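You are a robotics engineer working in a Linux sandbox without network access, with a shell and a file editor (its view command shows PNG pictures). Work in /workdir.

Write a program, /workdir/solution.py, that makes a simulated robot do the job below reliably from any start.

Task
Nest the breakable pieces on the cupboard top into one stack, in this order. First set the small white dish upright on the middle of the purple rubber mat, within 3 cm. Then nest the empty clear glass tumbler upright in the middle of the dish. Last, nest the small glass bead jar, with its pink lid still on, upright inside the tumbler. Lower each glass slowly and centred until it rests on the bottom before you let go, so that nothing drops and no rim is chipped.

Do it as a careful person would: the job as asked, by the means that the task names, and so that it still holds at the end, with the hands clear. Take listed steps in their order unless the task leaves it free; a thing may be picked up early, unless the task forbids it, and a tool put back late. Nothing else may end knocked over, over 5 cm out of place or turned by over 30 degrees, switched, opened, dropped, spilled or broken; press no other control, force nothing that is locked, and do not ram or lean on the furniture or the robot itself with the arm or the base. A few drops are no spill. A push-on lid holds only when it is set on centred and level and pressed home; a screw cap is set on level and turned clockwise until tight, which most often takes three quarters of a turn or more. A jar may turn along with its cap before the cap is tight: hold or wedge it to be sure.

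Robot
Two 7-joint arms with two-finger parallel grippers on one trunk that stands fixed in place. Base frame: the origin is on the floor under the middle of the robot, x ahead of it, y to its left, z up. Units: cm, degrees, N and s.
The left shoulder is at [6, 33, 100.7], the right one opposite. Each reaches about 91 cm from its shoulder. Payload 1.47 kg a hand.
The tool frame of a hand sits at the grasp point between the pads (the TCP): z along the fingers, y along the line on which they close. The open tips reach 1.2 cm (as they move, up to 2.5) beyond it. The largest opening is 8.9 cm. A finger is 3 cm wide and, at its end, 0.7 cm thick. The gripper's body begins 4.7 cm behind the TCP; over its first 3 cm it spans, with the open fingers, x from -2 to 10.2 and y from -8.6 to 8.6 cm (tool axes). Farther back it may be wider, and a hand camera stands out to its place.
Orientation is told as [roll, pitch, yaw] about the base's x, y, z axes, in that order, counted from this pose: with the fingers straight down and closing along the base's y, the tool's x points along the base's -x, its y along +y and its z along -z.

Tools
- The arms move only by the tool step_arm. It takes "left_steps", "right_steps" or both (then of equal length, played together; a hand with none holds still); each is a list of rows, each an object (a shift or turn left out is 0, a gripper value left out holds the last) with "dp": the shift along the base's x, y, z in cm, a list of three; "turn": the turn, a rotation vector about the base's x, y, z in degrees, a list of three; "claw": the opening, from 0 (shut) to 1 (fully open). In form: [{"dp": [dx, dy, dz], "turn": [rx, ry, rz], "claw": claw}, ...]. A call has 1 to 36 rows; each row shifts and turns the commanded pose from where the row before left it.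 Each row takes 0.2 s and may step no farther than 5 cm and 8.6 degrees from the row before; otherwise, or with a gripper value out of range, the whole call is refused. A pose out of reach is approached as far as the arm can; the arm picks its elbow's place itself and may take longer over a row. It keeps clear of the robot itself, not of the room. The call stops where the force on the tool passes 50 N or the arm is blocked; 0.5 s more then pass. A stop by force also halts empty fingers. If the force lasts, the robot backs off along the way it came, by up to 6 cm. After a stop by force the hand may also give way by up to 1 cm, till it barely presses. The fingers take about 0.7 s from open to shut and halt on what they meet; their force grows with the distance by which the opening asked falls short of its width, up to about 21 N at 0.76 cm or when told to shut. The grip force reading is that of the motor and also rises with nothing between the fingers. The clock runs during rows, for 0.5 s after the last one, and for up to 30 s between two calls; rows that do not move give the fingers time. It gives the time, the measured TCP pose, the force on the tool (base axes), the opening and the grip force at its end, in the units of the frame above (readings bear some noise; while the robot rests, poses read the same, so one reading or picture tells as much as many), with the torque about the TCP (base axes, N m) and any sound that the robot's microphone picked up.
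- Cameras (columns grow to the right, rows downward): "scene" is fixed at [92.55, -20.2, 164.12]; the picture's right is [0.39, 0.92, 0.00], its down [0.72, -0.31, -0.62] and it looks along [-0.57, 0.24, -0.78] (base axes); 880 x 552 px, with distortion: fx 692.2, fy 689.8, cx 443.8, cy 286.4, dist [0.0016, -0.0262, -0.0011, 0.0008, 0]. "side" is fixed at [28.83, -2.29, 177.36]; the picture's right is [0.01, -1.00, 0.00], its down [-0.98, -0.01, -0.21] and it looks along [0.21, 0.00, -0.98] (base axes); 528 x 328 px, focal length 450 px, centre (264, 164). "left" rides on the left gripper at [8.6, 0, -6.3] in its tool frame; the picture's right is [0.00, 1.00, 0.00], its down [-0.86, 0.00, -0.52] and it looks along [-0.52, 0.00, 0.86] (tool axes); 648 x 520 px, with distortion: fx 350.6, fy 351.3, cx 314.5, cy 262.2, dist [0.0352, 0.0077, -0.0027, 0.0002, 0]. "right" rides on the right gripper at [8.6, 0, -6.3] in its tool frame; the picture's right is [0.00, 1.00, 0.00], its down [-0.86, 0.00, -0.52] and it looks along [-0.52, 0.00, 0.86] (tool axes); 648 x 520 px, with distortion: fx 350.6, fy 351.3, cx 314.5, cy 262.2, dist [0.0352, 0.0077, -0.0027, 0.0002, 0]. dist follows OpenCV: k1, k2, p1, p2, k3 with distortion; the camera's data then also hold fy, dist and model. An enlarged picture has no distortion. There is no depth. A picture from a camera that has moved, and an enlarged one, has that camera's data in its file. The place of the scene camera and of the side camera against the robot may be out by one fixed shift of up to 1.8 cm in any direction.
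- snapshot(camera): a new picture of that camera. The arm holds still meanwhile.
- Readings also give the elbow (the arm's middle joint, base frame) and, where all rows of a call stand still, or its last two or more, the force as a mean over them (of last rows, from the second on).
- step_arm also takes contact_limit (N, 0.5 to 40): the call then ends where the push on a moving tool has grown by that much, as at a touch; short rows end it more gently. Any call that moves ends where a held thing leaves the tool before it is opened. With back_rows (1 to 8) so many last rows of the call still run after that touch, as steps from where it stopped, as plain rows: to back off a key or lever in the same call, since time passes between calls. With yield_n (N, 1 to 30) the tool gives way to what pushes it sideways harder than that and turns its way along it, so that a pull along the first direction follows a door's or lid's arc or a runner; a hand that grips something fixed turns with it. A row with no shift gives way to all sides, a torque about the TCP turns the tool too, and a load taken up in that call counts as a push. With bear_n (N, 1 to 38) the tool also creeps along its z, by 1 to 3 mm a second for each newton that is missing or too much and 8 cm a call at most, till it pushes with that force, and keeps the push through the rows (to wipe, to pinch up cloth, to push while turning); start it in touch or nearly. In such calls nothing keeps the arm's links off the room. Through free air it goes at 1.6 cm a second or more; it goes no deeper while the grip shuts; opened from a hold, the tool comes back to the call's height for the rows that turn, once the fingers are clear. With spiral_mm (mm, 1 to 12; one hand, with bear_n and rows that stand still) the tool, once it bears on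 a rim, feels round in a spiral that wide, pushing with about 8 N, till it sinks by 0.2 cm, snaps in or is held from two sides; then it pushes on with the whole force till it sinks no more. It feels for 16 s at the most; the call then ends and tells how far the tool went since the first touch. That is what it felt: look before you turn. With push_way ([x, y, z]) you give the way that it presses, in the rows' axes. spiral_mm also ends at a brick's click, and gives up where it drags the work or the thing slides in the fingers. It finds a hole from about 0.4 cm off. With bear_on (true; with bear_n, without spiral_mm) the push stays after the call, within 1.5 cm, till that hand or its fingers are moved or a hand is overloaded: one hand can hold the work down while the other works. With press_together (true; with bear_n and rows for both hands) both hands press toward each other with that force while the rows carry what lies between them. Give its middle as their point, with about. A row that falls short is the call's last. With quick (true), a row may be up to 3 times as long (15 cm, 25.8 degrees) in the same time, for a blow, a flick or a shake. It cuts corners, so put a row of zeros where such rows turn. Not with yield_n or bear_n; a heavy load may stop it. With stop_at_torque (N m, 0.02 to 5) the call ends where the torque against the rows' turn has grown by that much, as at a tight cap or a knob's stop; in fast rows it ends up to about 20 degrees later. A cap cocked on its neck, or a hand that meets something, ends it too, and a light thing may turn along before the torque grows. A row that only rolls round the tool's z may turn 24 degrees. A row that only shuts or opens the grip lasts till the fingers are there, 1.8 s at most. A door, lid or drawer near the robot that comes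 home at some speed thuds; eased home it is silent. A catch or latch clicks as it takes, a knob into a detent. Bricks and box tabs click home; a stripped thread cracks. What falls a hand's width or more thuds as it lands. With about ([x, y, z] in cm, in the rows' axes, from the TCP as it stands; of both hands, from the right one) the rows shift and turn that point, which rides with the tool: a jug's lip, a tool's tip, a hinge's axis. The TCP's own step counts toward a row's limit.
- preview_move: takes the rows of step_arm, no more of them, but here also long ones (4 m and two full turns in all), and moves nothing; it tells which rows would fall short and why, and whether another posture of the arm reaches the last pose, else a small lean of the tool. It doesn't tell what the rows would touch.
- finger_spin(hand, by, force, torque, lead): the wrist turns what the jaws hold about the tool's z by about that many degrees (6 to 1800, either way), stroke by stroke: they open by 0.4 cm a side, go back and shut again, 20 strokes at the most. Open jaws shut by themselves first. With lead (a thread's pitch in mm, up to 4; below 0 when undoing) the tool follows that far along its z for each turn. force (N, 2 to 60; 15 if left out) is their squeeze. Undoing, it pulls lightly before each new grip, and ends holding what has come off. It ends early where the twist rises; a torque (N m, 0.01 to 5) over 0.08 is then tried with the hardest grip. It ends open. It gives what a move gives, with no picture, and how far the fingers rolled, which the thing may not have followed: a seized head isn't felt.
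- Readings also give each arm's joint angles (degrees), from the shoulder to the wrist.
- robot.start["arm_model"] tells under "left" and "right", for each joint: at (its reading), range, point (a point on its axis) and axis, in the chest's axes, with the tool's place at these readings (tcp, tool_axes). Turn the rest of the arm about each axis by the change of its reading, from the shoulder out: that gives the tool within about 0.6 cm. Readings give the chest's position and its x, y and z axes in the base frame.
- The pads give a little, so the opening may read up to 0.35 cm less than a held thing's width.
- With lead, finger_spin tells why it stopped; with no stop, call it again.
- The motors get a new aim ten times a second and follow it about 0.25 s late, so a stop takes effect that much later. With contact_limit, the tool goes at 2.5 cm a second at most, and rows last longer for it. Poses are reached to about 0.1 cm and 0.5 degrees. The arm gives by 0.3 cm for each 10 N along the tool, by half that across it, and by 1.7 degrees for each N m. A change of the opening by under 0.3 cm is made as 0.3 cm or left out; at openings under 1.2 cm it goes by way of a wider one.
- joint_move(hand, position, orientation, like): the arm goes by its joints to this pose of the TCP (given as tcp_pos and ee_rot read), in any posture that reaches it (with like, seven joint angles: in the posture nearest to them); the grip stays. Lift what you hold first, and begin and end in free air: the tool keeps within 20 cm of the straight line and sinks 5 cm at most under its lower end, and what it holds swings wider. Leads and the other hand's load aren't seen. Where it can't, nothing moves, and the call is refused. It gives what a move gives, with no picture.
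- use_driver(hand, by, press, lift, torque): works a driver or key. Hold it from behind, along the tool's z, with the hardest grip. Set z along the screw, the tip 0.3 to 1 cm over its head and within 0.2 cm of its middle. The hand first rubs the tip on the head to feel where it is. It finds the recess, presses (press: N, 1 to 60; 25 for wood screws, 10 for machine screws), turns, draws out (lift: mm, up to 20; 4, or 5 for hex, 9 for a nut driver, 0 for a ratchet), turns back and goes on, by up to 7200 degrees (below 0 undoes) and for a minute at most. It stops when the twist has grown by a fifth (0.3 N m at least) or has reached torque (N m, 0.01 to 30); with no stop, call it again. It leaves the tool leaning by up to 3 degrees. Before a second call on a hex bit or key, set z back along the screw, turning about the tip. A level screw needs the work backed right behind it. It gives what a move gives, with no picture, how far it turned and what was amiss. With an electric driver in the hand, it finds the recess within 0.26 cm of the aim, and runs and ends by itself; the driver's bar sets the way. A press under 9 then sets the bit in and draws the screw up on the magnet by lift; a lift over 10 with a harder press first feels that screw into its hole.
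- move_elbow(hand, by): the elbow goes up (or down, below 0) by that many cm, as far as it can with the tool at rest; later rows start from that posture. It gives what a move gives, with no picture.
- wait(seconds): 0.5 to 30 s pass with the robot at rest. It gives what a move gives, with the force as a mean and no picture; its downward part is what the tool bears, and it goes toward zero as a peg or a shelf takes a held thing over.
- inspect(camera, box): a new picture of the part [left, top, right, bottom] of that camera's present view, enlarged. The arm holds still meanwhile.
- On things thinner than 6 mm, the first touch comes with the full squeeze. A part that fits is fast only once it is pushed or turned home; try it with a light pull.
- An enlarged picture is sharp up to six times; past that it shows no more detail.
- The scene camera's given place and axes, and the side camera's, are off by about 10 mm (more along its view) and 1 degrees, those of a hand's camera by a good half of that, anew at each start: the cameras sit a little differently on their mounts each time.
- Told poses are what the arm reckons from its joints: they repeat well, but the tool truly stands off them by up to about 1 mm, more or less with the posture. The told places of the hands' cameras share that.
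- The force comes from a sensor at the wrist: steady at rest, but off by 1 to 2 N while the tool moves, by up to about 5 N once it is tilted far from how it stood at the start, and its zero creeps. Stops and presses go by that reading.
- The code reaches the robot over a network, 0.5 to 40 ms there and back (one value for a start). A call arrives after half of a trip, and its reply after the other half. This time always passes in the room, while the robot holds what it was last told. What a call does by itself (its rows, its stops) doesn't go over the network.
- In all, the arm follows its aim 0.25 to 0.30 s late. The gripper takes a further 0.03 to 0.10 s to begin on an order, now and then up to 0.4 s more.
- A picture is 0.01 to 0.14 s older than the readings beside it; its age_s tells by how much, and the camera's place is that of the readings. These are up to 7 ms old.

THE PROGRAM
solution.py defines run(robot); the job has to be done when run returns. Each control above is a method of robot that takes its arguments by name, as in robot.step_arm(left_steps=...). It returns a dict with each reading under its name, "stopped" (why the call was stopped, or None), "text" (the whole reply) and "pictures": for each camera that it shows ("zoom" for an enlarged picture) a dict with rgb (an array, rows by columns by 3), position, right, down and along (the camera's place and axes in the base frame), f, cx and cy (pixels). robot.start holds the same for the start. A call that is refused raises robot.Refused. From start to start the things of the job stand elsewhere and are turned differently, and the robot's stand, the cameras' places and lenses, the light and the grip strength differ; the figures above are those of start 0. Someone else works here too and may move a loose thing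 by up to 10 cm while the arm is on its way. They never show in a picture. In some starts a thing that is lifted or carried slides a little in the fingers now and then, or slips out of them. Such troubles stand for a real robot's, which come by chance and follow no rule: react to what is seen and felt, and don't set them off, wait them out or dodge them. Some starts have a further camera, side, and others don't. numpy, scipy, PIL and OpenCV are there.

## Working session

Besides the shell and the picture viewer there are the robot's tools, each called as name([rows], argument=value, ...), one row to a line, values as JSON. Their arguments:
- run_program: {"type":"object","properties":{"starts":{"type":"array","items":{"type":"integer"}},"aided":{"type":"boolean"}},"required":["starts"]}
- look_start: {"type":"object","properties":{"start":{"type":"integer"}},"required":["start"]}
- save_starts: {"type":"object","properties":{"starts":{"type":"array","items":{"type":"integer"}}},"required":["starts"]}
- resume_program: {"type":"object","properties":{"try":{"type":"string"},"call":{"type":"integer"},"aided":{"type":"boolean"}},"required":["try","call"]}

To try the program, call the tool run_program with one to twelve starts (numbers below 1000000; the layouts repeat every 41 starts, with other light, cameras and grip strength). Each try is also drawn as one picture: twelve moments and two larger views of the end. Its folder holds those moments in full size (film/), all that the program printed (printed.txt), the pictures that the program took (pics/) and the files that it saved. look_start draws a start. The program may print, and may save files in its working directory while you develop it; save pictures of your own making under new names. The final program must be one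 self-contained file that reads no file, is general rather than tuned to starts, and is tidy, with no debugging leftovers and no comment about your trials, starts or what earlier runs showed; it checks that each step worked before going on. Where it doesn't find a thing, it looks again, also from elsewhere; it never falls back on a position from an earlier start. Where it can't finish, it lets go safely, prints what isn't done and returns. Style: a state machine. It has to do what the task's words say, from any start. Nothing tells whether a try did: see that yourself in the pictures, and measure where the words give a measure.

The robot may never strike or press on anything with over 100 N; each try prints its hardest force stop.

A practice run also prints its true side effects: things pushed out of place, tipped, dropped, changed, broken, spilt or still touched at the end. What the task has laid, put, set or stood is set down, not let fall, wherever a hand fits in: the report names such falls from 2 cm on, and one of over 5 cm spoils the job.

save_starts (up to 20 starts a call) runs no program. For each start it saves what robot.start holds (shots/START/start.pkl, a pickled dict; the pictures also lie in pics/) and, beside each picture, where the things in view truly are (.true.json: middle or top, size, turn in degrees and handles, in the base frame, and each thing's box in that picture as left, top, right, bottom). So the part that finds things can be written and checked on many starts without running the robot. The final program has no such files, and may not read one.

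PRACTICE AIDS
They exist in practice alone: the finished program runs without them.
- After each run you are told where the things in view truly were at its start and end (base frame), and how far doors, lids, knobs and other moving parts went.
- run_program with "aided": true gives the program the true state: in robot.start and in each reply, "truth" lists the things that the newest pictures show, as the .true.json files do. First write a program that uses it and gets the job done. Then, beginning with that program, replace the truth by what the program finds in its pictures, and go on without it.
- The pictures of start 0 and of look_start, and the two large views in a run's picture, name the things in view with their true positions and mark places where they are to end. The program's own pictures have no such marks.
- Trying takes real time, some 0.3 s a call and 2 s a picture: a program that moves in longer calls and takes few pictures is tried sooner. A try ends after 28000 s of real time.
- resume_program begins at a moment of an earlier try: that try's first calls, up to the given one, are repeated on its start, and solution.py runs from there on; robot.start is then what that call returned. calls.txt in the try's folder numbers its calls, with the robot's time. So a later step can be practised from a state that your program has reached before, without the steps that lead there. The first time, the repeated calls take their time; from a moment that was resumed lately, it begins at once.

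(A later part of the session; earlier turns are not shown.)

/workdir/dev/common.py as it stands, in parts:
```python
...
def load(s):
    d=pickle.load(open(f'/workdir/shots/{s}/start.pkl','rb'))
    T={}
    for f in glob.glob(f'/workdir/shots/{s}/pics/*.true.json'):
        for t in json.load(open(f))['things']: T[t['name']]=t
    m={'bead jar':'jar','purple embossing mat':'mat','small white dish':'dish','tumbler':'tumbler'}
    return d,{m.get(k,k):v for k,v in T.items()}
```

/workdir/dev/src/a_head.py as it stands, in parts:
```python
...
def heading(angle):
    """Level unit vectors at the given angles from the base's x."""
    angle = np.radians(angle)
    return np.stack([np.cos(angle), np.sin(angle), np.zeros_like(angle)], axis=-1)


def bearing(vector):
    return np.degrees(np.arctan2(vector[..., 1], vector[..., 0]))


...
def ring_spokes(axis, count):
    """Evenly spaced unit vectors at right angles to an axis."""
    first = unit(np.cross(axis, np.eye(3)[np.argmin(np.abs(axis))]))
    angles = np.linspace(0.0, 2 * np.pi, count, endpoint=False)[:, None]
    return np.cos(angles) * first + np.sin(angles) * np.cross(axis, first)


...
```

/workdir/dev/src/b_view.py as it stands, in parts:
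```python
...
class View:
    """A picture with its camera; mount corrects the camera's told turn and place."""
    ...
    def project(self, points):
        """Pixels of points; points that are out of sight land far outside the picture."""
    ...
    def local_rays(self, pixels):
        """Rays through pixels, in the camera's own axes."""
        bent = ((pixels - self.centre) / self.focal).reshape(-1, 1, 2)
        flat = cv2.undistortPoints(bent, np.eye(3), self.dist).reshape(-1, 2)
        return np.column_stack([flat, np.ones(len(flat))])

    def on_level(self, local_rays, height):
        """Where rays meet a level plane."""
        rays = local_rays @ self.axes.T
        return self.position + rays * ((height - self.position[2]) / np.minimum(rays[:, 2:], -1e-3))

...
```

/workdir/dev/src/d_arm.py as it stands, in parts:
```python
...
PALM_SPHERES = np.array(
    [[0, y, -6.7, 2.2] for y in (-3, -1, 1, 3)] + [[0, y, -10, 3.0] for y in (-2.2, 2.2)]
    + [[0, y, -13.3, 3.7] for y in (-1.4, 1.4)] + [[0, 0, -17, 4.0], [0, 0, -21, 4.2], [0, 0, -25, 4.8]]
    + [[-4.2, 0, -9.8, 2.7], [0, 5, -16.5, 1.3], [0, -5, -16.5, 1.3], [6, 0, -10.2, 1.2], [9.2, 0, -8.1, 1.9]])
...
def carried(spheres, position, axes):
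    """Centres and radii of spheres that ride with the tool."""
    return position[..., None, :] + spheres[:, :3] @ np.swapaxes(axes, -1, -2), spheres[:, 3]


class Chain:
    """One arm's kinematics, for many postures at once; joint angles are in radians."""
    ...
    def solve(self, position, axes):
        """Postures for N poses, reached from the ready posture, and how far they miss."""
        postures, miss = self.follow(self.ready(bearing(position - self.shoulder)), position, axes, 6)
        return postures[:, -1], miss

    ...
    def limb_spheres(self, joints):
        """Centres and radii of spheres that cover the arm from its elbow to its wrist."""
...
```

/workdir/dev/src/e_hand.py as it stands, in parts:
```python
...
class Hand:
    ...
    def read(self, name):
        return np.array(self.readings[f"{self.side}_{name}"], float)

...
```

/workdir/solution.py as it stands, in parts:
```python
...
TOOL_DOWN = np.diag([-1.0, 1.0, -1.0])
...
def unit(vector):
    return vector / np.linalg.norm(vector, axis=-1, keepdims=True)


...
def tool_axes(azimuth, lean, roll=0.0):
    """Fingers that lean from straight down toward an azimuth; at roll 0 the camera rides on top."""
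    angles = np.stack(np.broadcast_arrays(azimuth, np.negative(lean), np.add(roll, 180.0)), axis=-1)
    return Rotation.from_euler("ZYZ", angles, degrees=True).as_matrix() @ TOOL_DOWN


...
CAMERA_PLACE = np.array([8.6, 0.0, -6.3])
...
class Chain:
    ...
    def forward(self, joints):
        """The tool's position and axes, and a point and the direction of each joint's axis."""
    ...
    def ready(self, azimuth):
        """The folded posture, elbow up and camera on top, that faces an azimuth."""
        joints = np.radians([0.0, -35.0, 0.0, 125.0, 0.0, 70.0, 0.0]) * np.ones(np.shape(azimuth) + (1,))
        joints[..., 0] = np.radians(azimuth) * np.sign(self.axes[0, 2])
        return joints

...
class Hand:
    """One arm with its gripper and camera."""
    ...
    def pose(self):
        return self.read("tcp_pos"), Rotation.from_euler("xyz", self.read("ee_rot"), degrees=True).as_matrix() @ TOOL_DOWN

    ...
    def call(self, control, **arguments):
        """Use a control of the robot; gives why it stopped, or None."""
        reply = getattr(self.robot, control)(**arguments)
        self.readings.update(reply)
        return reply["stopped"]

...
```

```bash
cd /workdir && cat dev/src/e_hand.py dev/collect.py dev/common.py; cat runs/008_start8/calls.txt; cat runs/008_start8/printed.txt
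```

```text
# ---------------------------------------------------------------- moving a hand

class Setback(Exception):
    """A step did not work out; the state machine decides how to go on."""


class Hand:
    """One arm with its gripper and camera."""

    def __init__(self, robot, side, readings):
        self.robot, self.side, self.readings = robot, side, readings
        self.chain = Chain(robot.start, side)
        self.mount = np.zeros(6)
        self.load = None    # the held thing, in the tool frame

    def read(self, name):
        return np.array(self.readings[f"{self.side}_{name}"], float)

    @property
    def pose(self):
        return self.read("tcp_pos"), Rotation.from_euler("xyz", self.read("ee_rot"), degrees=True).as_matrix() @ TOOL_DOWN

    @property
    def joints(self):
        return np.radians(self.read("joint angles"))

    @property
    def opening(self):
        return float(self.read("width"))

    def spheres(self, opening=None):
        """Rows of [x, y, z, radius] in the tool frame that cover the hand."""
        return np.vstack([PALM_SPHERES, finger_spheres(self.opening if opening is None else opening)])

    def call(self, control, **arguments):
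        """Use a control of the robot; gives why it stopped, or None."""
        reply = getattr(self.robot, control)(**arguments)
        self.readings.update(reply)
        return reply["stopped"]

    def play(self, rows, **options):
        return self.call("step_arm", **{f"{self.side}_steps": rows}, **options)

    def glide(self, position, axes, pace=3.0, **options):
        """Go straight to a pose, easing in and out at up to pace cm a row; gives why it stopped, or None."""
        here, here_axes = self.pose
        shift, swing = position - here, np.degrees(turn_between(here_axes, axes))
        count = 1.5 * max(np.linalg.norm(shift) / pace, np.linalg.norm(swing) / min(2.0 * pace, 8.0))
        calls = int(count // 33) + 1
        shares = np.linspace(0, 1, int(count / calls) + 2)
        shares = np.diff(shares ** 2 * (3 - 2 * shares)) / calls
        rows = [{"dp": (share * shift).tolist(), "turn": (share * swing).tolist()} for share in shares] + [{}] * 2
        for _ in range(calls):
            stopped = self.play(rows, **options)
            if stopped:
                return stopped
        return None

    def go(self, position, axes, pace=3.0, **options):
        """Glide to a pose and make sure that the hand is there."""
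        for _ in range(2):
            stopped = self.glide(position, axes, pace, **options)
            if stopped:
                raise Setback(f"the {self.side} hand was stopped: {stopped}")
            here, here_axes = self.pose
            if np.linalg.norm(here - position) < 0.3 and np.linalg.norm(turn_between(here_axes, axes)) < np.radians(1.5):
                return
        raise Setback(f"the {self.side} hand fell short of its pose")

    def can_pass(self, poses):
        """Whether the robot itself finds straight ways through these poses within its reach and clear of itself."""
        poses = [self.pose] + list(poses)
        rows = [{"dp": (after - before).tolist(), "turn": np.degrees(turn_between(before_axes, after_axes)).tolist()}
                for (before, before_axes), (after, after_axes) in zip(poses, poses[1:])]
        return "fall short" not in self.robot.preview_move(**{f"{self.side}_steps": rows})["text"]

    def set_opening(self, opening):
        return self.play([{"claw": float(np.clip(opening / FULL_OPENING, 0, 1))}])

    def upward_force(self):
        """The upward force on the resting tool, as a mean."""
        self.call("wait", seconds=0.8)
        return self.read("force")[2]

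    def look(self):
        return View(self.robot.snapshot(camera=self.side)["pictures"][self.side], self.mount)


# ---------------------------------------------------------------- planning

LEAST_GAP = 0.25


class Room:
    """What is known of the surroundings, and the planning of poses and ways in them."""

    def __init__(self, hands):
        self.hands = hands
        self.wall = None    # (direction of its normal, offset)
        self.mat = None     # [x, y, turn]
        self.things = {}    # by kind; a held thing is its hand's load instead

    def other(self, hand):
        return next(other for other in self.hands if other is not hand)

    def wall_gap(self, points):
        return self.wall[1] - points @ heading(self.wall[0])

    def gaps(self, hand, joints, opening, load=None, touched=()):
        """Gaps (..., G) from an arm in these postures to what is around, and the G gaps that are wanted.

        The fingers and the load are meant to come close to the touched kinds of things.
        """
        position, axes = hand.chain.forward(joints)[:2]
        tool, tool_radii = carried(hand.spheres(opening), position, axes)
        limb, limb_radii = hand.chain.limb_spheres(joints)
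        arm, radii = np.concatenate([limb, tool], axis=-2), np.append(limb_radii, tool_radii)
        bulk = len(limb_radii) + len(PALM_SPHERES)
        found = [(arm[..., 2] - radii - CUPBOARD_HEIGHT, 1.2), (self.wall_gap(arm) - radii, 3.5)]
        idle = self.other(hand)
        idle_parts = carried(PALM_SPHERES, *idle.pose), idle.chain.limb_spheres(idle.joints)
        for centres, sizes in idle_parts:
            apart = np.linalg.norm(arm[..., :bulk, None, :] - centres, axis=-1) - sizes - radii[:bulk, None]
            found.append((apart.min(axis=-1) - 1.0, 5.0))
        for kind, thing in self.things.items():
            gaps = thing_gaps(thing, arm, radii)
            found.append((gaps[..., :bulk], 0.8) if kind in touched else (gaps, 4.0 if kind is BOTTLE else 2.5))
        if load is not None:
            centres, sizes = carried(load_spheres(load), position, axes)
            found.append((self.wall_gap(centres) - sizes, 3.0))
            found += [(thing_gaps(thing, centres, sizes), 2.0) for kind, thing in self.things.items() if kind not in touched]
        return np.stack([gaps.min(axis=-1) for gaps, _ in found], axis=-1), np.array([wanted for _, wanted in found])

    def pose_costs(self, hand, position, axes, opening, load=None, touched=()):
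        """How awkward each of N poses is; infinite where it is out of reach or not clear."""
        joints, miss = hand.chain.solve(position, axes)
        gaps, wanted = self.gaps(hand, joints, opening, load, touched)
        cost = hand.chain.strain(joints) + crowding(gaps, wanted)
        return np.where((miss < 0.15) & np.all(gaps > LEAST_GAP, axis=-1), cost, np.inf)

    def route(self, hand, position, axes, touched=()):
        """Poses that lead a hand to a pose on a short, low and clear way; None if there is none."""
        here, here_axes = hand.pose
        rise, pull = combinations((0, 2, 4, 6, 8, 10, 12, 15, 19, 25), (0, 5, 12, 22))
        level = min(here[2], position[2]) + rise
        vias = [np.column_stack([end[:2] - pull[:, None] * heading(bearing(end - hand.chain.shoulder))[:2],
                                 np.maximum(end[2], level)]) for end in (here, position)]
        legs = [(vias[0], here_axes, 5), (vias[1], axes, 16), (np.tile(position, (len(rise), 1)), axes, 5)]
        joints, last, costs = np.tile(hand.joints, (len(rise), 1)), here, 0.0
        least = np.minimum(self.gaps(hand, hand.joints, hand.opening, hand.load, touched)[0] - 0.1, LEAST_GAP)
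        for goal, goal_axes, steps in legs:
            postures, miss = hand.chain.follow(joints, goal, np.tile(goal_axes, (len(rise), 1, 1)), steps)
            gaps, wanted = self.gaps(hand, postures, hand.opening, hand.load, touched)
            length = np.linalg.norm(goal - last, axis=-1)
            cost = length * (0.05 + np.mean(crowding(gaps, wanted) + 0.1 * hand.chain.strain(postures).clip(0, 50), axis=1))
            sound = (miss < 0.15) & np.all(gaps > least, axis=(1, 2)) & np.isfinite(hand.chain.strain(postures[:, 1:])).all(axis=1)
            joints, last, costs = postures[:, -1], goal, costs + np.where(sound, cost, np.inf)
        for index in np.argsort(costs)[:3]:
            poses = [(goal[index], goal_axes) for goal, goal_axes, _ in legs]
            if np.isfinite(costs[index]) and hand.can_pass(poses):
                return poses
        return None

    def travel(self, hand, positions, axes, costs, touched=()):
        """Take a hand to the cheapest of these poses that it can get to; gives that pose's index."""
        for index in np.argsort(costs)[:8]:
            poses = self.route(hand, positions[index], axes[index], touched) if np.isfinite(costs[index]) else None
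            if poses:
                for position, pose_axes in poses:
                    here, here_axes = hand.pose
                    if np.linalg.norm(position - here) > 0.25 or np.linalg.norm(turn_between(here_axes, pose_axes)) > 0.02:
                        hand.go(position, pose_axes, 4.5 if hand.load is None else 2.5)
                return index
        raise Setback(f"no clear way for the {hand.side} hand")

    def face(self, hand, azimuth):
        """Swing a raised, empty hand into the ready posture that faces as near to an azimuth as is clear."""
        azimuths = azimuth + np.arange(-60.0, 61.0, 4.0)
        goals = hand.chain.ready(azimuths)
        sweeps = hand.joints + np.linspace(0, 1, 13)[1:, None] * (goals - hand.joints)[:, None]
        gaps, wanted = self.gaps(hand, sweeps, hand.opening)
        goal = goals[np.argmin(crowding(gaps, wanted + 5.0).max(axis=1) + 0.01 * np.abs(azimuths - azimuth))]
        position, axes = hand.chain.forward(goal)[:2]
        angles = Rotation.from_matrix(axes @ TOOL_DOWN).as_euler("xyz", degrees=True)
        stopped = hand.call("joint_move", hand=hand.side, position=position.tolist(), orientation=angles.tolist(),
                            like=np.degrees(goal).tolist())
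        if stopped:
            raise Setback(f"the {hand.side} hand was stopped: {stopped}")

    def fold(self, hand):
        """Draw a hand back to a ready pose, by about the way that it faces now."""
        turns = np.arange(-40.0, 41.0, 8.0)
        positions, axes = hand.chain.forward(hand.chain.ready(bearing(hand.pose[0] - hand.chain.shoulder) + turns))[:2]
        self.travel(hand, positions, axes, self.pose_costs(hand, positions, axes, hand.opening, hand.load) + 0.02 * np.abs(turns))

    def park(self, hand):
        """Swing a raised, empty hand out of the other's way."""
        self.face(hand, 12.0 * np.sign(hand.chain.shoulder[1]))

    def viewpoints(self, hand, points, axes, distance, lowest=0.0):
        """Poses with any of these tool axes from which the hand's camera sees the points, and their costs."""
        which, across, down, stretch = combinations(range(len(axes)), (-0.5, -0.25, 0, 0.25, 0.5), (-0.42, -0.28, -0.14, 0, 0.15),
                                                    (0.85, 1.0, 1.25, 1.6))
        axes = np.asarray(axes)[which.astype(int)]
        camera = axes @ CAMERA_AXES
        sight = unit(np.einsum("nij,nj->ni", camera, np.column_stack([across, down, np.ones(len(down))])))
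        eyes = points.mean(axis=0) - (distance * stretch)[:, None] * sight
        positions = eyes - axes @ CAMERA_PLACE
        local = (points - eyes[:, None]) @ camera
        outside = np.any(np.abs(local[..., :2]) > CAMERA_FIELD * local[..., 2:], axis=-1)
        lost = np.mean(outside | hidden(eyes, points, *carried(self.blinds(hand), positions, axes)), axis=1)
        costs = self.pose_costs(hand, positions, axes, hand.opening, hand.load)
        costs += 8.0 * lost + 2.0 * (across ** 2 + (down + 0.1) ** 2) + 1.5 * np.abs(np.log(stretch)) + 2.0 * (1 + sight[:, 2])
        return positions, axes, np.where(positions[:, 2] > lowest, costs, np.inf)

    @staticmethod
    def blinds(hand):
        """Spheres in the tool frame that hide things from the hand's camera."""
        fingers = finger_spheres(hand.opening) + [0, 0, 0, 0.1]
        return fingers if hand.load is None else np.vstack([fingers, load_spheres(hand.load)])


import pickle
def run(robot):
    np.set_printoptions(precision=0,suppress=True)
    readings=dict(robot.start)
    hands=[Hand(robot,s,readings) for s in('left','right')]
    room=Room(hands)
    views={k:View(p) for k,p in robot.start['pictures'].items()}
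    room.mat=next(m for m in (find_mat(views[k]) for k in('left','right','scene')) if m is not None)
    room.wall=find_wall(list(views.values()),room.mat,np.array([h.chain.shoulder for h in hands]))
    out=[]; log=open('log.txt','w')
    room.park(hands[1])
    def snap(h,tag):
        r=robot.snapshot(camera=h.side); out.append((h.side,tag,r['pictures'][h.side],r['truth'],h.pose)); print(h.side,tag,h.pose[0],np.degrees(h.joints),readings['clock'],file=log)
    for h in hands:
        mid=np.append(room.mat[:2],MAT_HEIGHT); ax=heading(np.array([room.mat[2],room.mat[2]+90]))
        pts=mid+np.array([[a,b] for a in(-1,0,1) for b in(-1,0,1)])*MAT_HALF*1.15@ax
        az=bearing(mid-h.chain.shoulder)
        room.face(h,az)
        for tag,lean,roll in(('c',[20,35,50],0),('a',[5,15,30],-70),('b',[5,15,30],70)):
            try:
                p,R,c=room.viewpoints(h,pts,tool_axes(az,np.array(lean),roll),32,104)
                if tag=='c': c+=2*(1+R[:,2,2])*-1
                room.travel(h,p,R,c); snap(h,tag)
            except Setback as e: print(h.side,tag,e)
        n=heading(room.wall[0]); t=heading(room.wall[0]-90)
        c=mid+n*(room.wall_gap(mid)-23)+t*20
        pts=c+np.array([a*t*25+b*n*22 for a in(-1,0,1) for b in(-1,0,1)])+5*UP
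        try:
            room.travel(h,*room.viewpoints(h,pts,tool_axes(bearing(c-h.chain.shoulder),np.array([35,45,55,65]),0),48,106)); snap(h,'d')
        except Setback as e: print(h.side,'d',e)
        room.fold(h); print(np.degrees(h.joints),file=log); room.park(h)
    pickle.dump((out,{k:p for k,p in robot.start['pictures'].items()},room.wall),open('survey.pkl','wb')); log.close()
import pickle, json, glob, os, sys
import numpy as np
def load(s):
    d=pickle.load(open(f'/workdir/shots/{s}/start.pkl','rb'))
    T={}
    for f in glob.glob(f'/workdir/shots/{s}/pics/*.true.json'):
        for t in json.load(open(f))['things']: T[t['name']]=t
    m={'bead jar':'jar','purple embossing mat':'mat','small white dish':'dish','tumbler':'tumbler'}
    return d,{m.get(k,k):v for k,v in T.items()}
1 4.0 s joint_move
2 7.7 s joint_move
3 7.7 s preview_move
4 9.9 s step_arm
5 9.9 s snapshot
6 10.0 s preview_move
7 13.8 s step_arm
8 13.8 s snapshot
9 13.9 s preview_move
10 20.2 s step_arm
11 20.2 s snapshot
12 20.3 s preview_move
13 21.7 s step_arm
14 25.1 s step_arm
15 25.1 s preview_move
16 26.4 s step_arm
left d the left hand was stopped: stopped in row 11 (left hand): the arm was blocked (forearm on something outside); the commanded pose is now the measured one
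Traceback (most recent call last):
  File "solution.py", line 826, in run
    room.fold(h); print(np.degrees(h.joints),file=log); room.park(h)
    ~~~~~~~~~^^^
  File "solution.py", line 767, in fold
    self.travel(hand, positions, axes, self.pose_costs(hand, positions, axes, hand.opening, hand.load) + 0.02 * np.abs(turns))
    ~~~~~~~~~~~^^^^^^^^^^^^^^^^^^^^^^^^^^^^^^^^^^^^^^^^^^^^^^^^^^^^^^^^^^^^^^^^^^^^^^^^^^^^^^^^^^^^^^^^^^^^^^^^^^^^^^^^^^^^^^^
  File "solution.py", line 745, in travel
    hand.go(position, pose_axes, 4.5 if hand.load is None else 2.5)
    ~~~~~~~^^^^^^^^^^^^^^^^^^^^^^^^^^^^^^^^^^^^^^^^^^^^^^^^^^^^^^^^
  File "solution.py", line 637, in go
    raise Setback(f"the {self.side} hand was stopped: {stopped}")
<run_path>.Setback: the left hand was stopped: stopped in row 4 (left hand): the arm was blocked; the commanded pose is now the measured one
```

```bash
cd /workdir && cat > dev/probe1.py <<'EOF'

def run(robot):
    np.set_printoptions(precision=1,suppress=True)
    r=robot.start
    for k,v in r.items():
        if k not in('pictures','arm_model','truth'): print(k,v)
    robot.snapshot(camera='scene')
    try: robot.snapshot(camera='side')
    except Exception as e: print(e)
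    robot.snapshot(camera='left'); robot.snapshot(camera='right')
EOF
cat dev/src/[a-e]_*.py dev/probe1.py > solution.py; ls runs/008_start8 runs/008_start8/pics
```

```text
runs/008_start8:
calls.txt
film
film.png
log.txt
pics
printed.txt
solution.py

runs/008_start8/pics:
000_left.json
000_left.png
000_right.json
000_right.png
000_scene.json
000_scene.png
000_side.json
000_side.png
006_left.json
006_left.png
010_left.json
010_left.png
014_left.json
014_left.png
```

resume_program(try="008_start8", call=14, aided=true)

```text
start 8: the program ran to its end; ended at 25 s after 4 calls; force stops 0; side effects: none; picture: runs/009_start8/film.png
truly, at the start (base frame, cm): small white dish middle [65.3, 13.0, 83.8], turned -139.0 degrees; purple embossing mat middle [38.3, 12.2, 82.1], turned -101.0 degrees; tumbler middle [44.0, 26.9, 86.6], turned -96.0 degrees; bead jar middle [71.8, 46.6, 86.6], turned -69.0 degrees
truly, at the end (base frame, cm): small white dish middle [65.3, 13.0, 83.8], turned -139.0 degrees; purple embossing mat middle [38.3, 12.2, 82.1], turned -101.0 degrees; tumbler middle [44.0, 26.9, 86.6], turned -96.0 degrees; bead jar middle [71.8, 46.6, 86.6], turned -69.0 degrees
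stopped stopped in row 11 (left hand): the arm was blocked (forearm on something outside); the commanded pose is now the measured one
text clock: 25.1
left_tcp_pos: [38.73, 18.05, 119.26]
left_ee_rot: [3.8, 37.4, -176.2]
left_force: [0.1, -0.3, 0.1]
left_ft_torque: [0.03, 0.0, 0.04]
left_width: 8.88
left_finger_force: 0.0
left_joint angles: [15.3, -47.6, 11.7, 132.4, -6.4, 59.9, 30.0]
left_elbow: [-11.79, 36.81, 124.2]
right_tcp_pos: [42.51, -40.8, 114.88]
right_ee_rot: [0.1, 20.2, 168.1]
right_force: [0.6, -0.1, 0.0]
right_ft_torque: [0.01, 0.09, 0.0]
right_width: 8.88
right_finger_force: 0.1
right_joint angles: [-10.6, -35.2, -0.9, 125.2, -0.9, 69.8, 0.6]
right_elbow: [-6.41, -30.81, 127.7]
left joints allow a turn about the tool's z of: [240.0, -200.0]
the left forearm leant on something, up to 17 N
chest position: [0.01, 0.01, 100.7]
chest axes: [[1.0, 0.0, 0.0], [0.0, 1.0, 0.0], [0.0, 0.0, 1.0]]
stops so far: 1
stopped in row 11 (left hand): the arm was blocked (forearm on something outside); the commanded pose is now the measured one
clock 25.1
left_tcp_pos [38.73, 18.05, 119.26]
left_ee_rot [3.8, 37.4, -176.2]
left_force [0.1, -0.3, 0.1]
left_ft_torque [0.03, 0.0, 0.04]
left_width 8.88
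left_finger_force 0.0
left_joint angles [15.3, -47.6, 11.7, 132.4, -6.4, 59.9, 30.0]
left_elbow [-11.79, 36.81, 124.2]
right_tcp_pos [42.51, -40.8, 114.88]
right_ee_rot [0.1, 20.2, 168.1]
right_force [0.6, -0.1, 0.0]
right_ft_torque [0.01, 0.09, 0.0]
right_width 8.88
right_finger_force 0.1
right_joint angles [-10.6, -35.2, -0.9, 125.2, -0.9, 69.8, 0.6]
right_elbow [-6.41, -30.81, 127.7]
left joints allow a turn about the tool's z of [240.0, -200.0]
the left forearm leant on something, up to 17 N 
chest position [0.01, 0.01, 100.7]
chest axes [[1.0, 0.0, 0.0], [0.0, 1.0, 0.0], [0.0, 0.0, 1.0]]
stops so far 1
stopped in row 11 (left hand) the arm was blocked (forearm on something outside); the commanded pose is now the measured one
```

```bash
cd /workdir && cat > dev/probe1.py <<'EOF'

def run(robot):
    np.set_printoptions(precision=1,suppress=True)
    for pos,az,lean in (([35,-15,135],110,110),([25,-5,140],135,100),([25,-15,140],170,100),([35,-15,140],60,110),([25,-25,140],-130,100)):
        axes=tool_axes(az,lean,0)
        ang=Rotation.from_matrix(axes @ TOOL_DOWN).as_euler("xyz", degrees=True)
        try:
            r=robot.joint_move(hand='right',position=pos,orientation=ang.tolist()); print(r['stopped'])
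            robot.snapshot(camera='right')
        except Exception as e: print(e)
EOF
cat dev/src/[a-e]_*.py dev/probe1.py > solution.py; cat dev/mont.py
```

```text
import pickle, sys, cv2, numpy as np
cam=sys.argv[1]; starts=list(map(int,sys.argv[3:]))
ims=[]
for s in starts:
    d=pickle.load(open(f'shots/{s}/start.pkl','rb'))
    im=d['pictures'][cam]['rgb'][:,:,::-1].copy()
    im=cv2.resize(im,(500,int(500*im.shape[0]/im.shape[1])),interpolation=cv2.INTER_AREA)
    cv2.putText(im,str(s),(5,20),0,0.7,(0,255,0),2)
    ims.append(im)
while len(ims)%4: ims.append(ims[0]*0)
cv2.imwrite(sys.argv[2],np.vstack([np.hstack(ims[i:i+4]) for i in range(0,len(ims),4)]))
```

resume_program(try="008_start8", call=14, aided=true)

```text
start 8: the program ran to its end; ended at 41 s after 9 calls; force stops 0; side effects: none; picture: runs/010_start8/film.png
truly, at the start (base frame, cm): small white dish middle [65.3, 13.0, 83.8], turned -139.0 degrees; purple embossing mat middle [38.3, 12.2, 82.1], turned -101.0 degrees; tumbler middle [44.0, 26.9, 86.6], turned -96.0 degrees; bead jar middle [71.8, 46.6, 86.6], turned -69.0 degrees
truly, at the end (base frame, cm): small white dish middle [65.3, 13.0, 83.8], turned -139.0 degrees; purple embossing mat middle [38.3, 12.2, 82.1], turned -101.0 degrees; tumbler middle [44.0, 26.9, 86.6], turned -96.0 degrees; bead jar middle [71.8, 46.6, 86.6], turned -69.0 degrees
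it found no way there; nothing moved
None
None
None
None
```

```bash
cd /workdir && ls runs/010_start8/pics; python -c "
import cv2,glob,numpy as np
f=sorted(glob.glob('runs/010_start8/pics/*right.png'))[-4:]
im=[cv2.imread(x) for x in f]
cv2.imwrite('dev/m.png',np.vstack([np.hstack(im[:2]),np.hstack(im[2:])]))"
```

```text
023_right.json
023_right.png
025_right.json
025_right.png
028_right.json
028_right.png
031_right.json
031_right.png
```

View /workdir/dev/m.png

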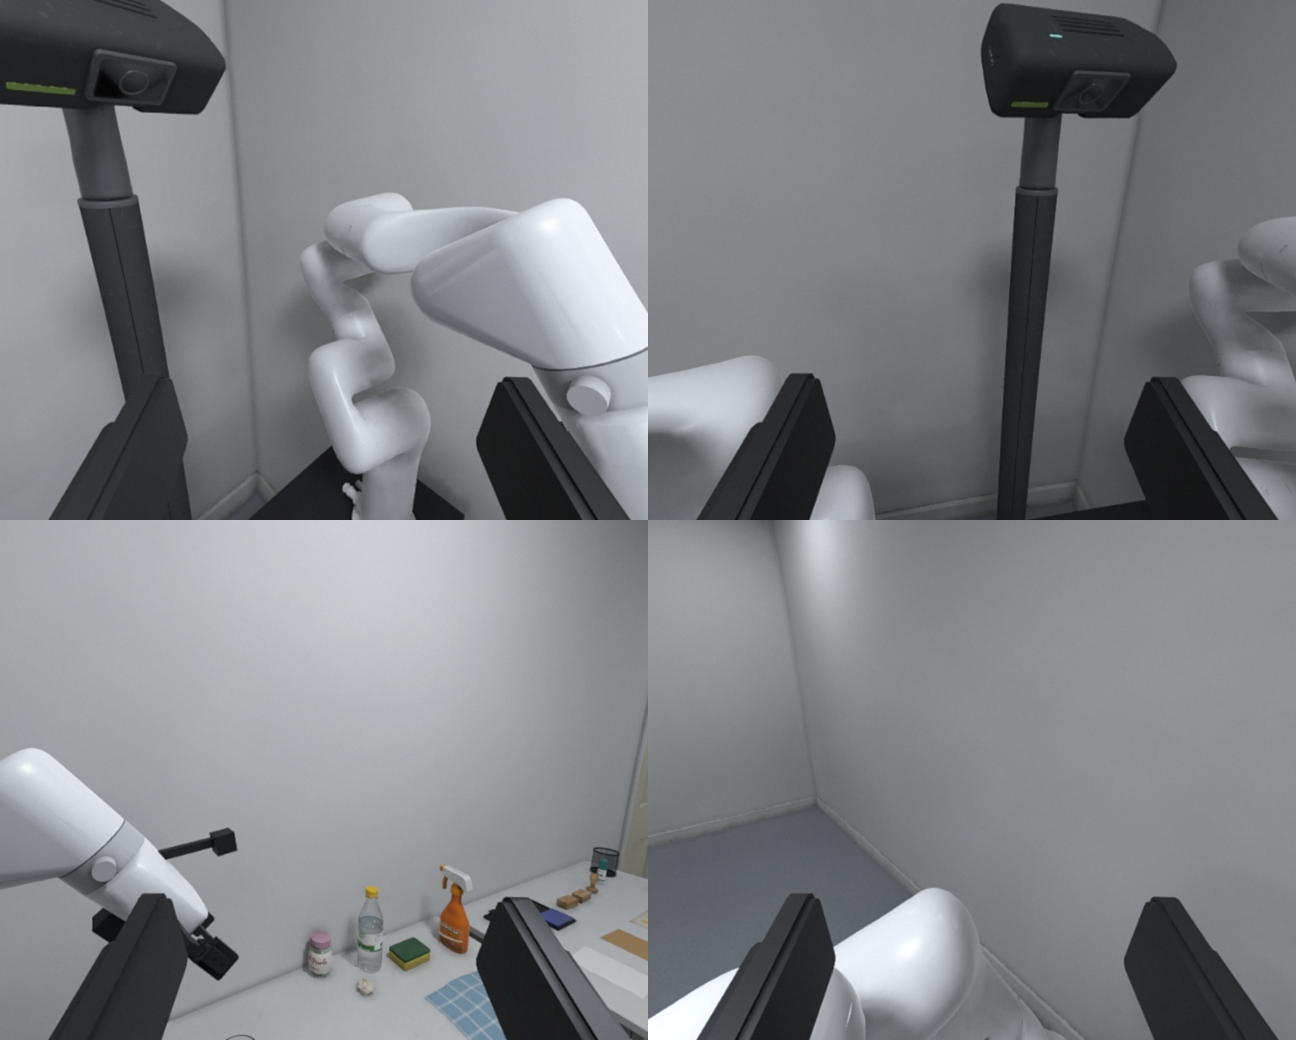

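```bash
cd /workdir && cat dev/t_wall.py; cat > dev/t_corner.py <<'EOF'
import json,glob,cv2,sys
sys.path.insert(0,'dev')
from common import *
exec(''.join(open(f).read() for f in sorted(glob.glob('dev/src/[a-e]_*.py'))))
np.set_printoptions(precision=1,suppress=True)
def V(n):
    j=json.load(open(f'runs/010_start8/pics/{n}_right.json')); j['rgb']=cv2.imread(f'runs/010_start8/pics/{n}_right.png')[:,:,::-1]
    return j
print({k:v for k,v in V('023').items() if k!='rgb'})
A=[];b=[]
for n,px in(('023',[[229,40],[244,280],[256,440]]),('025',[[1157-648,20],[1107-648,290],[1082-648,450]])):
    v=View(V(n)); r=v.local_rays(np.array(px,float))@v.axes.T
    print(v.position,bearing(r))
    a=np.mean(bearing(r)); nrm=heading(a+90)[:2]; A.append(nrm); b.append(nrm@v.position[:2])
print(np.linalg.solve(A,b))
v=View(V('023')); print(v.on_level(v.local_rays(np.array([[260.,490],[220,518]])),0))
v=View(V('025')); print(v.on_level(v.local_rays(np.array([[430.,503],[290,518]])),0), v.on_level(v.local_rays(np.array([[430.,482],[240,508]])),8))
v=View(V('031')); print(v.on_level(v.local_rays(np.array([[818.-648,808-520],[1060-648,1038-520],[650-648,848-520]])),0))
EOF
python dev/t_corner.py
```

```text
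import sys,time
from common import load
exec(open('src/a_head.py').read()+open('src/b_view.py').read())
np.set_printoptions(precision=1,suppress=True)
ims=[]
for s in range(41):
    d,T=load(s); t0=time.time()
    views={k:View(p) for k,p in d['pictures'].items()}
    mats={k:find_mat(v) for k,v in views.items()}
    m=next(mats[k] for k in('left','right','scene','side') if mats[k] is not None)
    w=find_wall([views[k] for k in('left','right','scene')],m,np.array([[6,33,100],[6,-33,100.]]))
    print(s,[None if x is None else (x[:2]-T['mat']['centre'][:2]) for x in mats.values()],w,'tumbler gap %.1f jar %.1f'%tuple(w[1]-heading(w[0])@T[n]['centre'] for n in('tumbler','jar')),'%.1f'%(time.time()-t0))
    v=views['scene']; im=v.picture['rgb'][:,:,::-1].copy()
    for off in (0,-50):
        P=heading(w[0])*(w[1]+off)+np.arange(-100,100,2.)[:,None]*heading(w[0]+90)+82*UP
        for q in v.project(P): cv2.circle(im,tuple(q.astype(int)),3,(0,0,255),-1)
    ims.append(cv2.resize(im,(280,176),interpolation=cv2.INTER_AREA))
ims.append(ims[0]*0)
cv2.imwrite('m.png',np.vstack([np.hstack(ims[i:i+7]) for i in range(0,42,7)]))
{'position': [30.34, -10.37, 147.4], 'right': [0.7073, 0.7069, -0.0005], 'down': [0.2569, -0.2577, -0.9315], 'along': [-0.6586, 0.6587, -0.3638], 'f': 350.6, 'cx': 314.5, 'cy': 262.2, 'fy': 351.3, 'dist': [0.0352, 0.0077, -0.0027, 0.0002, 0], 'model': 'radial', 'age_s': 0.039}
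[ 30.3 -10.4 147.4] [146.6 147.3 147.4]
[ 32.6 -16.4 147.3] [145.  145.2 145.2]
[-59.4  47.7]
[[-61.7  48.7   0. ]
 [-64.   30.7   0. ]]
[[-59.9  49.6   0. ]
 [-64.2  -8.6   0. ]] [[-62.9  50.2   8. ]
 [-66.2 -27.7   8. ]]
[[ -62.9 -349.     0. ]
 [ -62.8  -68.3    0. ]
 [  59.  -357.5    0. ]]
```

```bash
cd /workdir && cat > dev/probe1.py <<'EOF'

import pickle
def run(robot):
    np.set_printoptions(precision=1,suppress=True)
    readings=dict(robot.start); out=[]
    hands={s:Hand(robot,s,readings) for s in('left','right')}
    def jm(h,q=None,pose=None):
        if q is not None: pose=h.chain.forward(q)[:2]
        ang=Rotation.from_matrix(pose[1] @ TOOL_DOWN).as_euler("xyz", degrees=True)
        try:
            print(h.call('joint_move',hand=h.side,position=list(map(float,pose[0])),orientation=ang.tolist(),**({} if q is None else {'like':np.degrees(q).tolist()}))); return True
        except robot.Refused as e: print(e); return False
    def look(h,eye,target):
        d=np.array(target,float)-eye
        axes=tool_axes(bearing(d),np.degrees(np.arccos(-unit(d)[2]))+31-8,0)
        if jm(h,pose=(np.array(eye)-axes@CAMERA_PLACE,axes)):
            out.append((robot.snapshot(camera=h.side)['pictures'][h.side],{s:x.joints for s,x in hands.items()}))
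    L,R=hands['left'],hands['right']
    jm(L,L.chain.ready(0.)); jm(R,R.chain.ready(-10.))
    jm(R,np.radians([0,-10,0,75,0,30,0.]))
    look(L,np.array([25,20,130.]),[25,-33,125])
    look(L,np.array([20,-5,165.]),[25,-33,130])
    look(L,np.array([22,-25,168.]),[22,-33,130])
    look(L,np.array([70,0,140.]),[25,-33,125])
    jm(L,L.chain.ready(0.))
    jm(R,R.chain.ready(-10.))
    jm(L,np.radians([0,-10,0,75,0,30,0.]))
    look(R,np.array([25,-20,130.]),[25,33,125])
    look(R,np.array([20,5,165.]),[25,33,130])
    look(R,np.array([22,25,168.]),[22,33,130])
    look(R,np.array([70,0,140.]),[25,33,125])
    pickle.dump((out,{k:v for k,v in robot.start.items() if k!='pictures'}),open('arm.pkl','wb'))
EOF
cat dev/src/[a-e]_*.py dev/probe1.py > solution.py; python - <<'EOF'
import pickle,numpy as np
np.set_printoptions(precision=2,suppress=True)
d=pickle.load(open('shots/29/start.pkl','rb'))
for s in('left','right'):
    print(s)
    for k,v in d['arm_model'][s].items(): print(k,np.array(v))
EOF
```

```text
left
at [  40.92    1.69    4.77   84.48   -0.15   93.86 -134.31]
range [[-175.  175.]
 [-116.  118.]
 [-175.  175.]
 [  -3.  181.]
 [-175.  175.]
 [ -95.  178.]
 [-175.  175.]]
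point [[ 6.   33.    0.  ]
 [ 6.   33.    0.  ]
 [ 6.65 32.43 29.29]
 [10.32 28.68 29.13]
 [33.85  4.61 39.16]
 [33.85  4.61 39.16]
 [39.15 -0.82 29.45]]
axis [[ 0.    0.   -1.  ]
 [ 0.65  0.76  0.  ]
 [-0.02  0.02 -1.  ]
 [ 0.72  0.7  -0.  ]
 [-0.7   0.71 -0.07]
 [ 0.72  0.7   0.  ]
 [ 0.   -0.    1.  ]]
slides [False False False False False False False]
tcp [39.15 -0.82 14.48]
tool_axes [[-1. -0.  0.]
 [-0.  1.  0.]
 [-0.  0. -1.]]
right
at [-83.3  -13.81  -4.6  104.33  -1.1   89.45  92.21]
range [[-175.  175.]
 [-116.  118.]
 [-175.  175.]
 [  -3.  181.]
 [-175.  175.]
 [ -95.  178.]
 [-175.  175.]]
point [[  6.   -33.     0.  ]
 [  6.   -33.     0.  ]
 [  5.18 -26.05  28.45]
 [  5.36 -31.15  29.7 ]
 [  6.55 -65.45  37.12]
 [  6.55 -65.45  37.12]
 [  6.85 -73.04  27.41]]
axis [[ 0.    0.    1.  ]
 [ 0.99  0.12  0.  ]
 [-0.03  0.24  0.97]
 [ 1.    0.04  0.02]
 [ 0.04 -1.   -0.01]
 [ 1.    0.04 -0.  ]
 [-0.    0.   -1.  ]]
slides [False False False False False False False]
tcp [  6.85 -73.04  12.44]
tool_axes [[-1. -0.  0.]
 [-0.  1.  0.]
 [-0.  0. -1.]]
```

run_program(starts=[29], aided=true)

```text
start 29: the program ran to its end; ended at 19 s after 16 calls; force stops 0; side effects: none; picture: runs/011_start29/film.png
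truly, at the start (base frame, cm): small white dish middle [27.8, -64.4, 83.8], turned 140.0 degrees; purple embossing mat middle [34.7, -28.8, 82.1], turned 37.0 degrees; tumbler middle [59.5, -44.0, 86.6], turned 163.0 degrees; bead jar middle [65.4, -63.5, 86.6], turned -45.0 degrees
truly, at the end (base frame, cm): small white dish middle [27.8, -64.4, 83.8], turned 140.0 degrees; purple embossing mat middle [34.7, -28.8, 82.1], turned 37.0 degrees; tumbler middle [59.5, -44.0, 86.6], turned 163.0 degrees; bead jar middle [65.4, -63.5, 86.6], turned -45.0 degrees
None
None
None
it found no way there; nothing moved
None
it found no way there; nothing moved
it found no way there; nothing moved
None
None
None
it found no way there; nothing moved
None
it found no way there; nothing moved
it found no way there; nothing moved
```

```bash
cd /workdir && cat > dev/t_arm.py <<'EOF'
import json,glob,cv2,sys,pickle
sys.path.insert(0,'dev')
from common import *
exec(''.join(open(f).read() for f in sorted(glob.glob('dev/src/[a-e]_*.py'))))
np.set_printoptions(precision=1,suppress=True)
out,start=pickle.load(open('runs/011_start29/arm.pkl','rb'))
ims=[]
for i,(p,q) in enumerate(out):
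    v=View(p); im=p['rgb'][:,:,::-1].copy(); print(v.position)
    im=cv2.resize(im,None,fx=1.5,fy=1.5)
    for s in q:
        if (s=='right')!=(i<len(out)/2): continue
        ch=Chain(start,s); c,r=ch.limb_spheres(q[s]); P,A=ch.forward(q[s])[2:]
        c2,r2=carried(PALM_SPHERES,*ch.forward(q[s])[:2])
        for cc,rr in zip(np.vstack([c,c2]),np.append(r,r2)):
            d=unit(cc-v.position); px=v.project(cc+rr*ring_spokes(d,30))*1.5
            if (px>-500).all(): cv2.polylines(im,[px.astype(np.int32)],True,(0,200,0),1)
        for k in(1,3,5):
            px=v.project(P[k]+np.arange(-15,16,5)[:,None]*A[k])*1.5
            for j,x in enumerate(px): cv2.circle(im,tuple(x.astype(int)),2+(j==3)*2,(0,0,255) if j>=3 else (255,0,0),-1)
    ims.append(im)
cv2.imwrite('dev/m.png',np.vstack([np.hstack(ims[i:i+2]) for i in range(0,len(ims),2)]))
EOF
python dev/t_arm.py
```

```text
[ 20.   -4.9 165.1]
[ 19.9   5.  165. ]
```

View /workdir/dev/m.png

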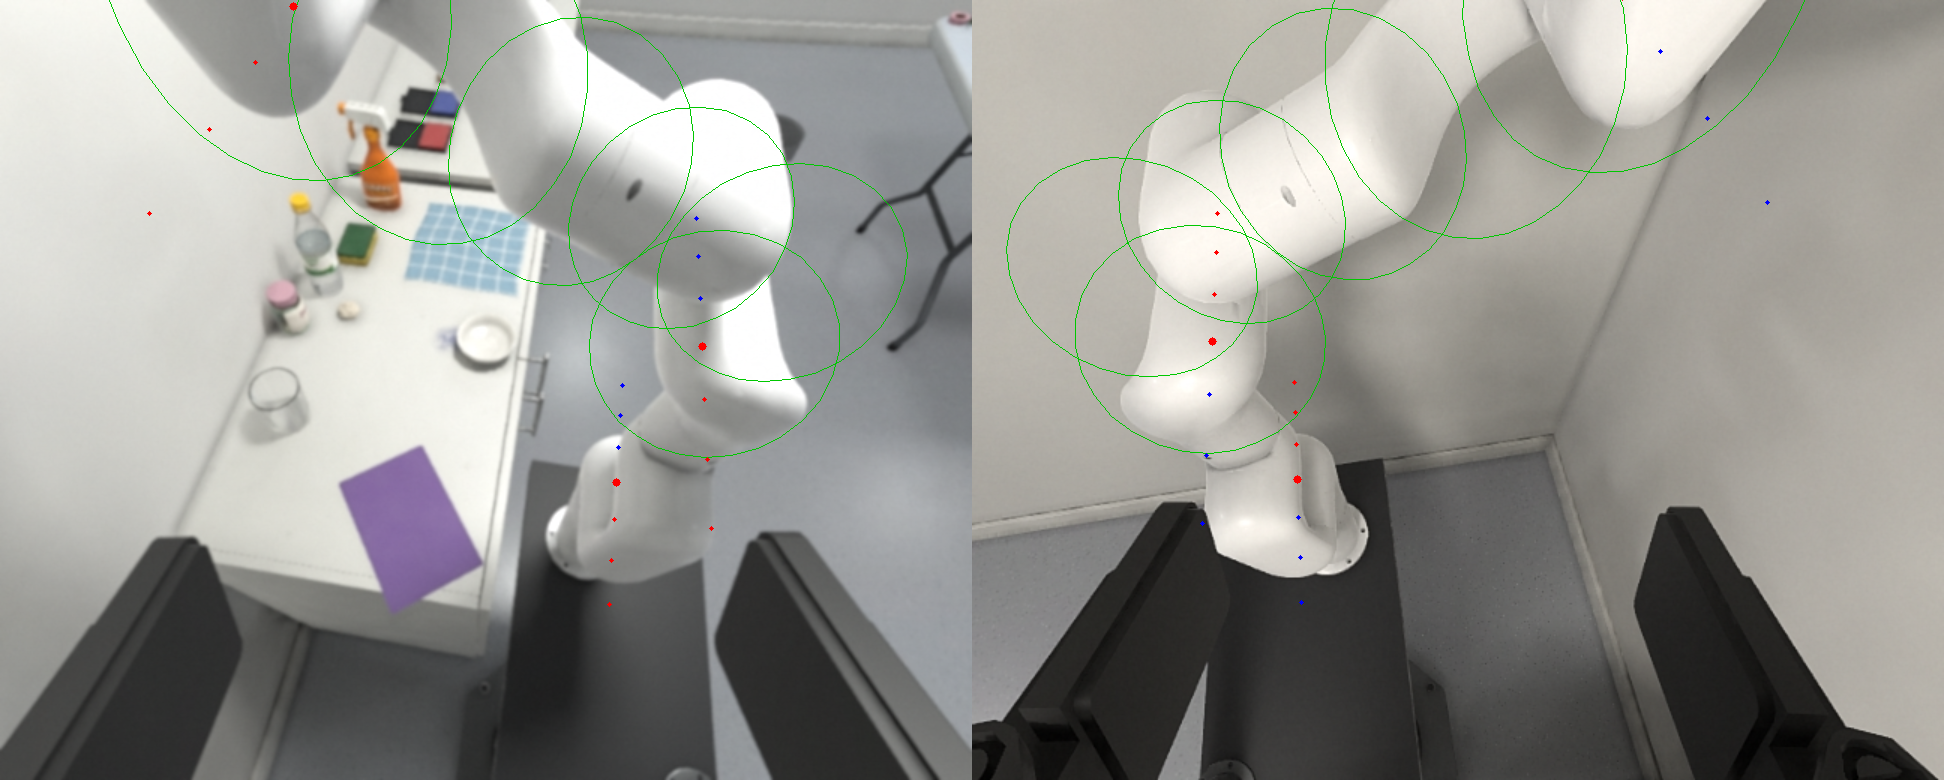

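```bash
cd /workdir && python - <<'EOF'
s=open('dev/probe1.py').read()
a=s.index("    L,R=hands"); b=s.index("    pickle.dump")
s=s[:a]+'''    L,R=hands['left'],hands['right']
    jm(L,L.chain.ready(0.)); jm(R,R.chain.ready(-30.))
    for eye in ([30,15,140.],[35,10,135.],[40,15,140.],[45,15,145.],[40,10,150.]):
        look(L,np.array(eye),[6,-33,128])
        if out: break
    out.clear()
    for q1,q2,q4 in ((-30,-30,75),(-90,-20,85),(-122,-15,90),(-160,-30,75),(10,-30,75),(58,-75,45)):
        if jm(R,np.radians([q1,q2,0,q4,0,q4-q2-20,0.])):
            out.append((robot.snapshot(camera='left')['pictures']['left'],{s:x.joints for s,x in hands.items()}))
'''+s[b:]
open('dev/probe1.py','w').write(s)
EOF
cat dev/src/[a-e]_*.py dev/probe1.py > solution.py
```

```text
(no output)
```

run_program(starts=[29], aided=true)

```text
start 29: the program ran to its end; ended at 19 s after 18 calls; force stops 0; side effects: none; picture: runs/012_start29/film.png
truly, at the start (base frame, cm): small white dish middle [27.8, -64.4, 83.8], turned 140.0 degrees; purple embossing mat middle [34.7, -28.8, 82.1], turned 37.0 degrees; tumbler middle [59.5, -44.0, 86.6], turned 163.0 degrees; bead jar middle [65.4, -63.5, 86.6], turned -45.0 degrees
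truly, at the end (base frame, cm): small white dish middle [27.8, -64.4, 83.8], turned 140.0 degrees; purple embossing mat middle [34.7, -28.8, 82.1], turned 37.0 degrees; tumbler middle [59.5, -44.0, 86.6], turned 163.0 degrees; bead jar middle [65.4, -63.5, 86.6], turned -45.0 degrees
None
None
it found no way there; nothing moved
it found no way there; nothing moved
it found no way there; nothing moved
None
None
None
None
None
None
it found no way there; nothing moved
```

```bash
cd /workdir && sed -i "s/011_start29/012_start29/; s/if (s=='right')!=(i<len(out)\/2): continue/if s!='right': continue/; s/^cv2.imwrite/ims+=[ims[0]*0]*(len(ims)%2)\ncv2.imwrite/" dev/t_arm.py && python dev/t_arm.py
```

```text
[ 45.   15.1 145.1]
[ 45.   15.1 145.1]
[ 45.   15.  145.1]
[ 45.   15.1 145.1]
[ 45.   15.1 145.1]
```

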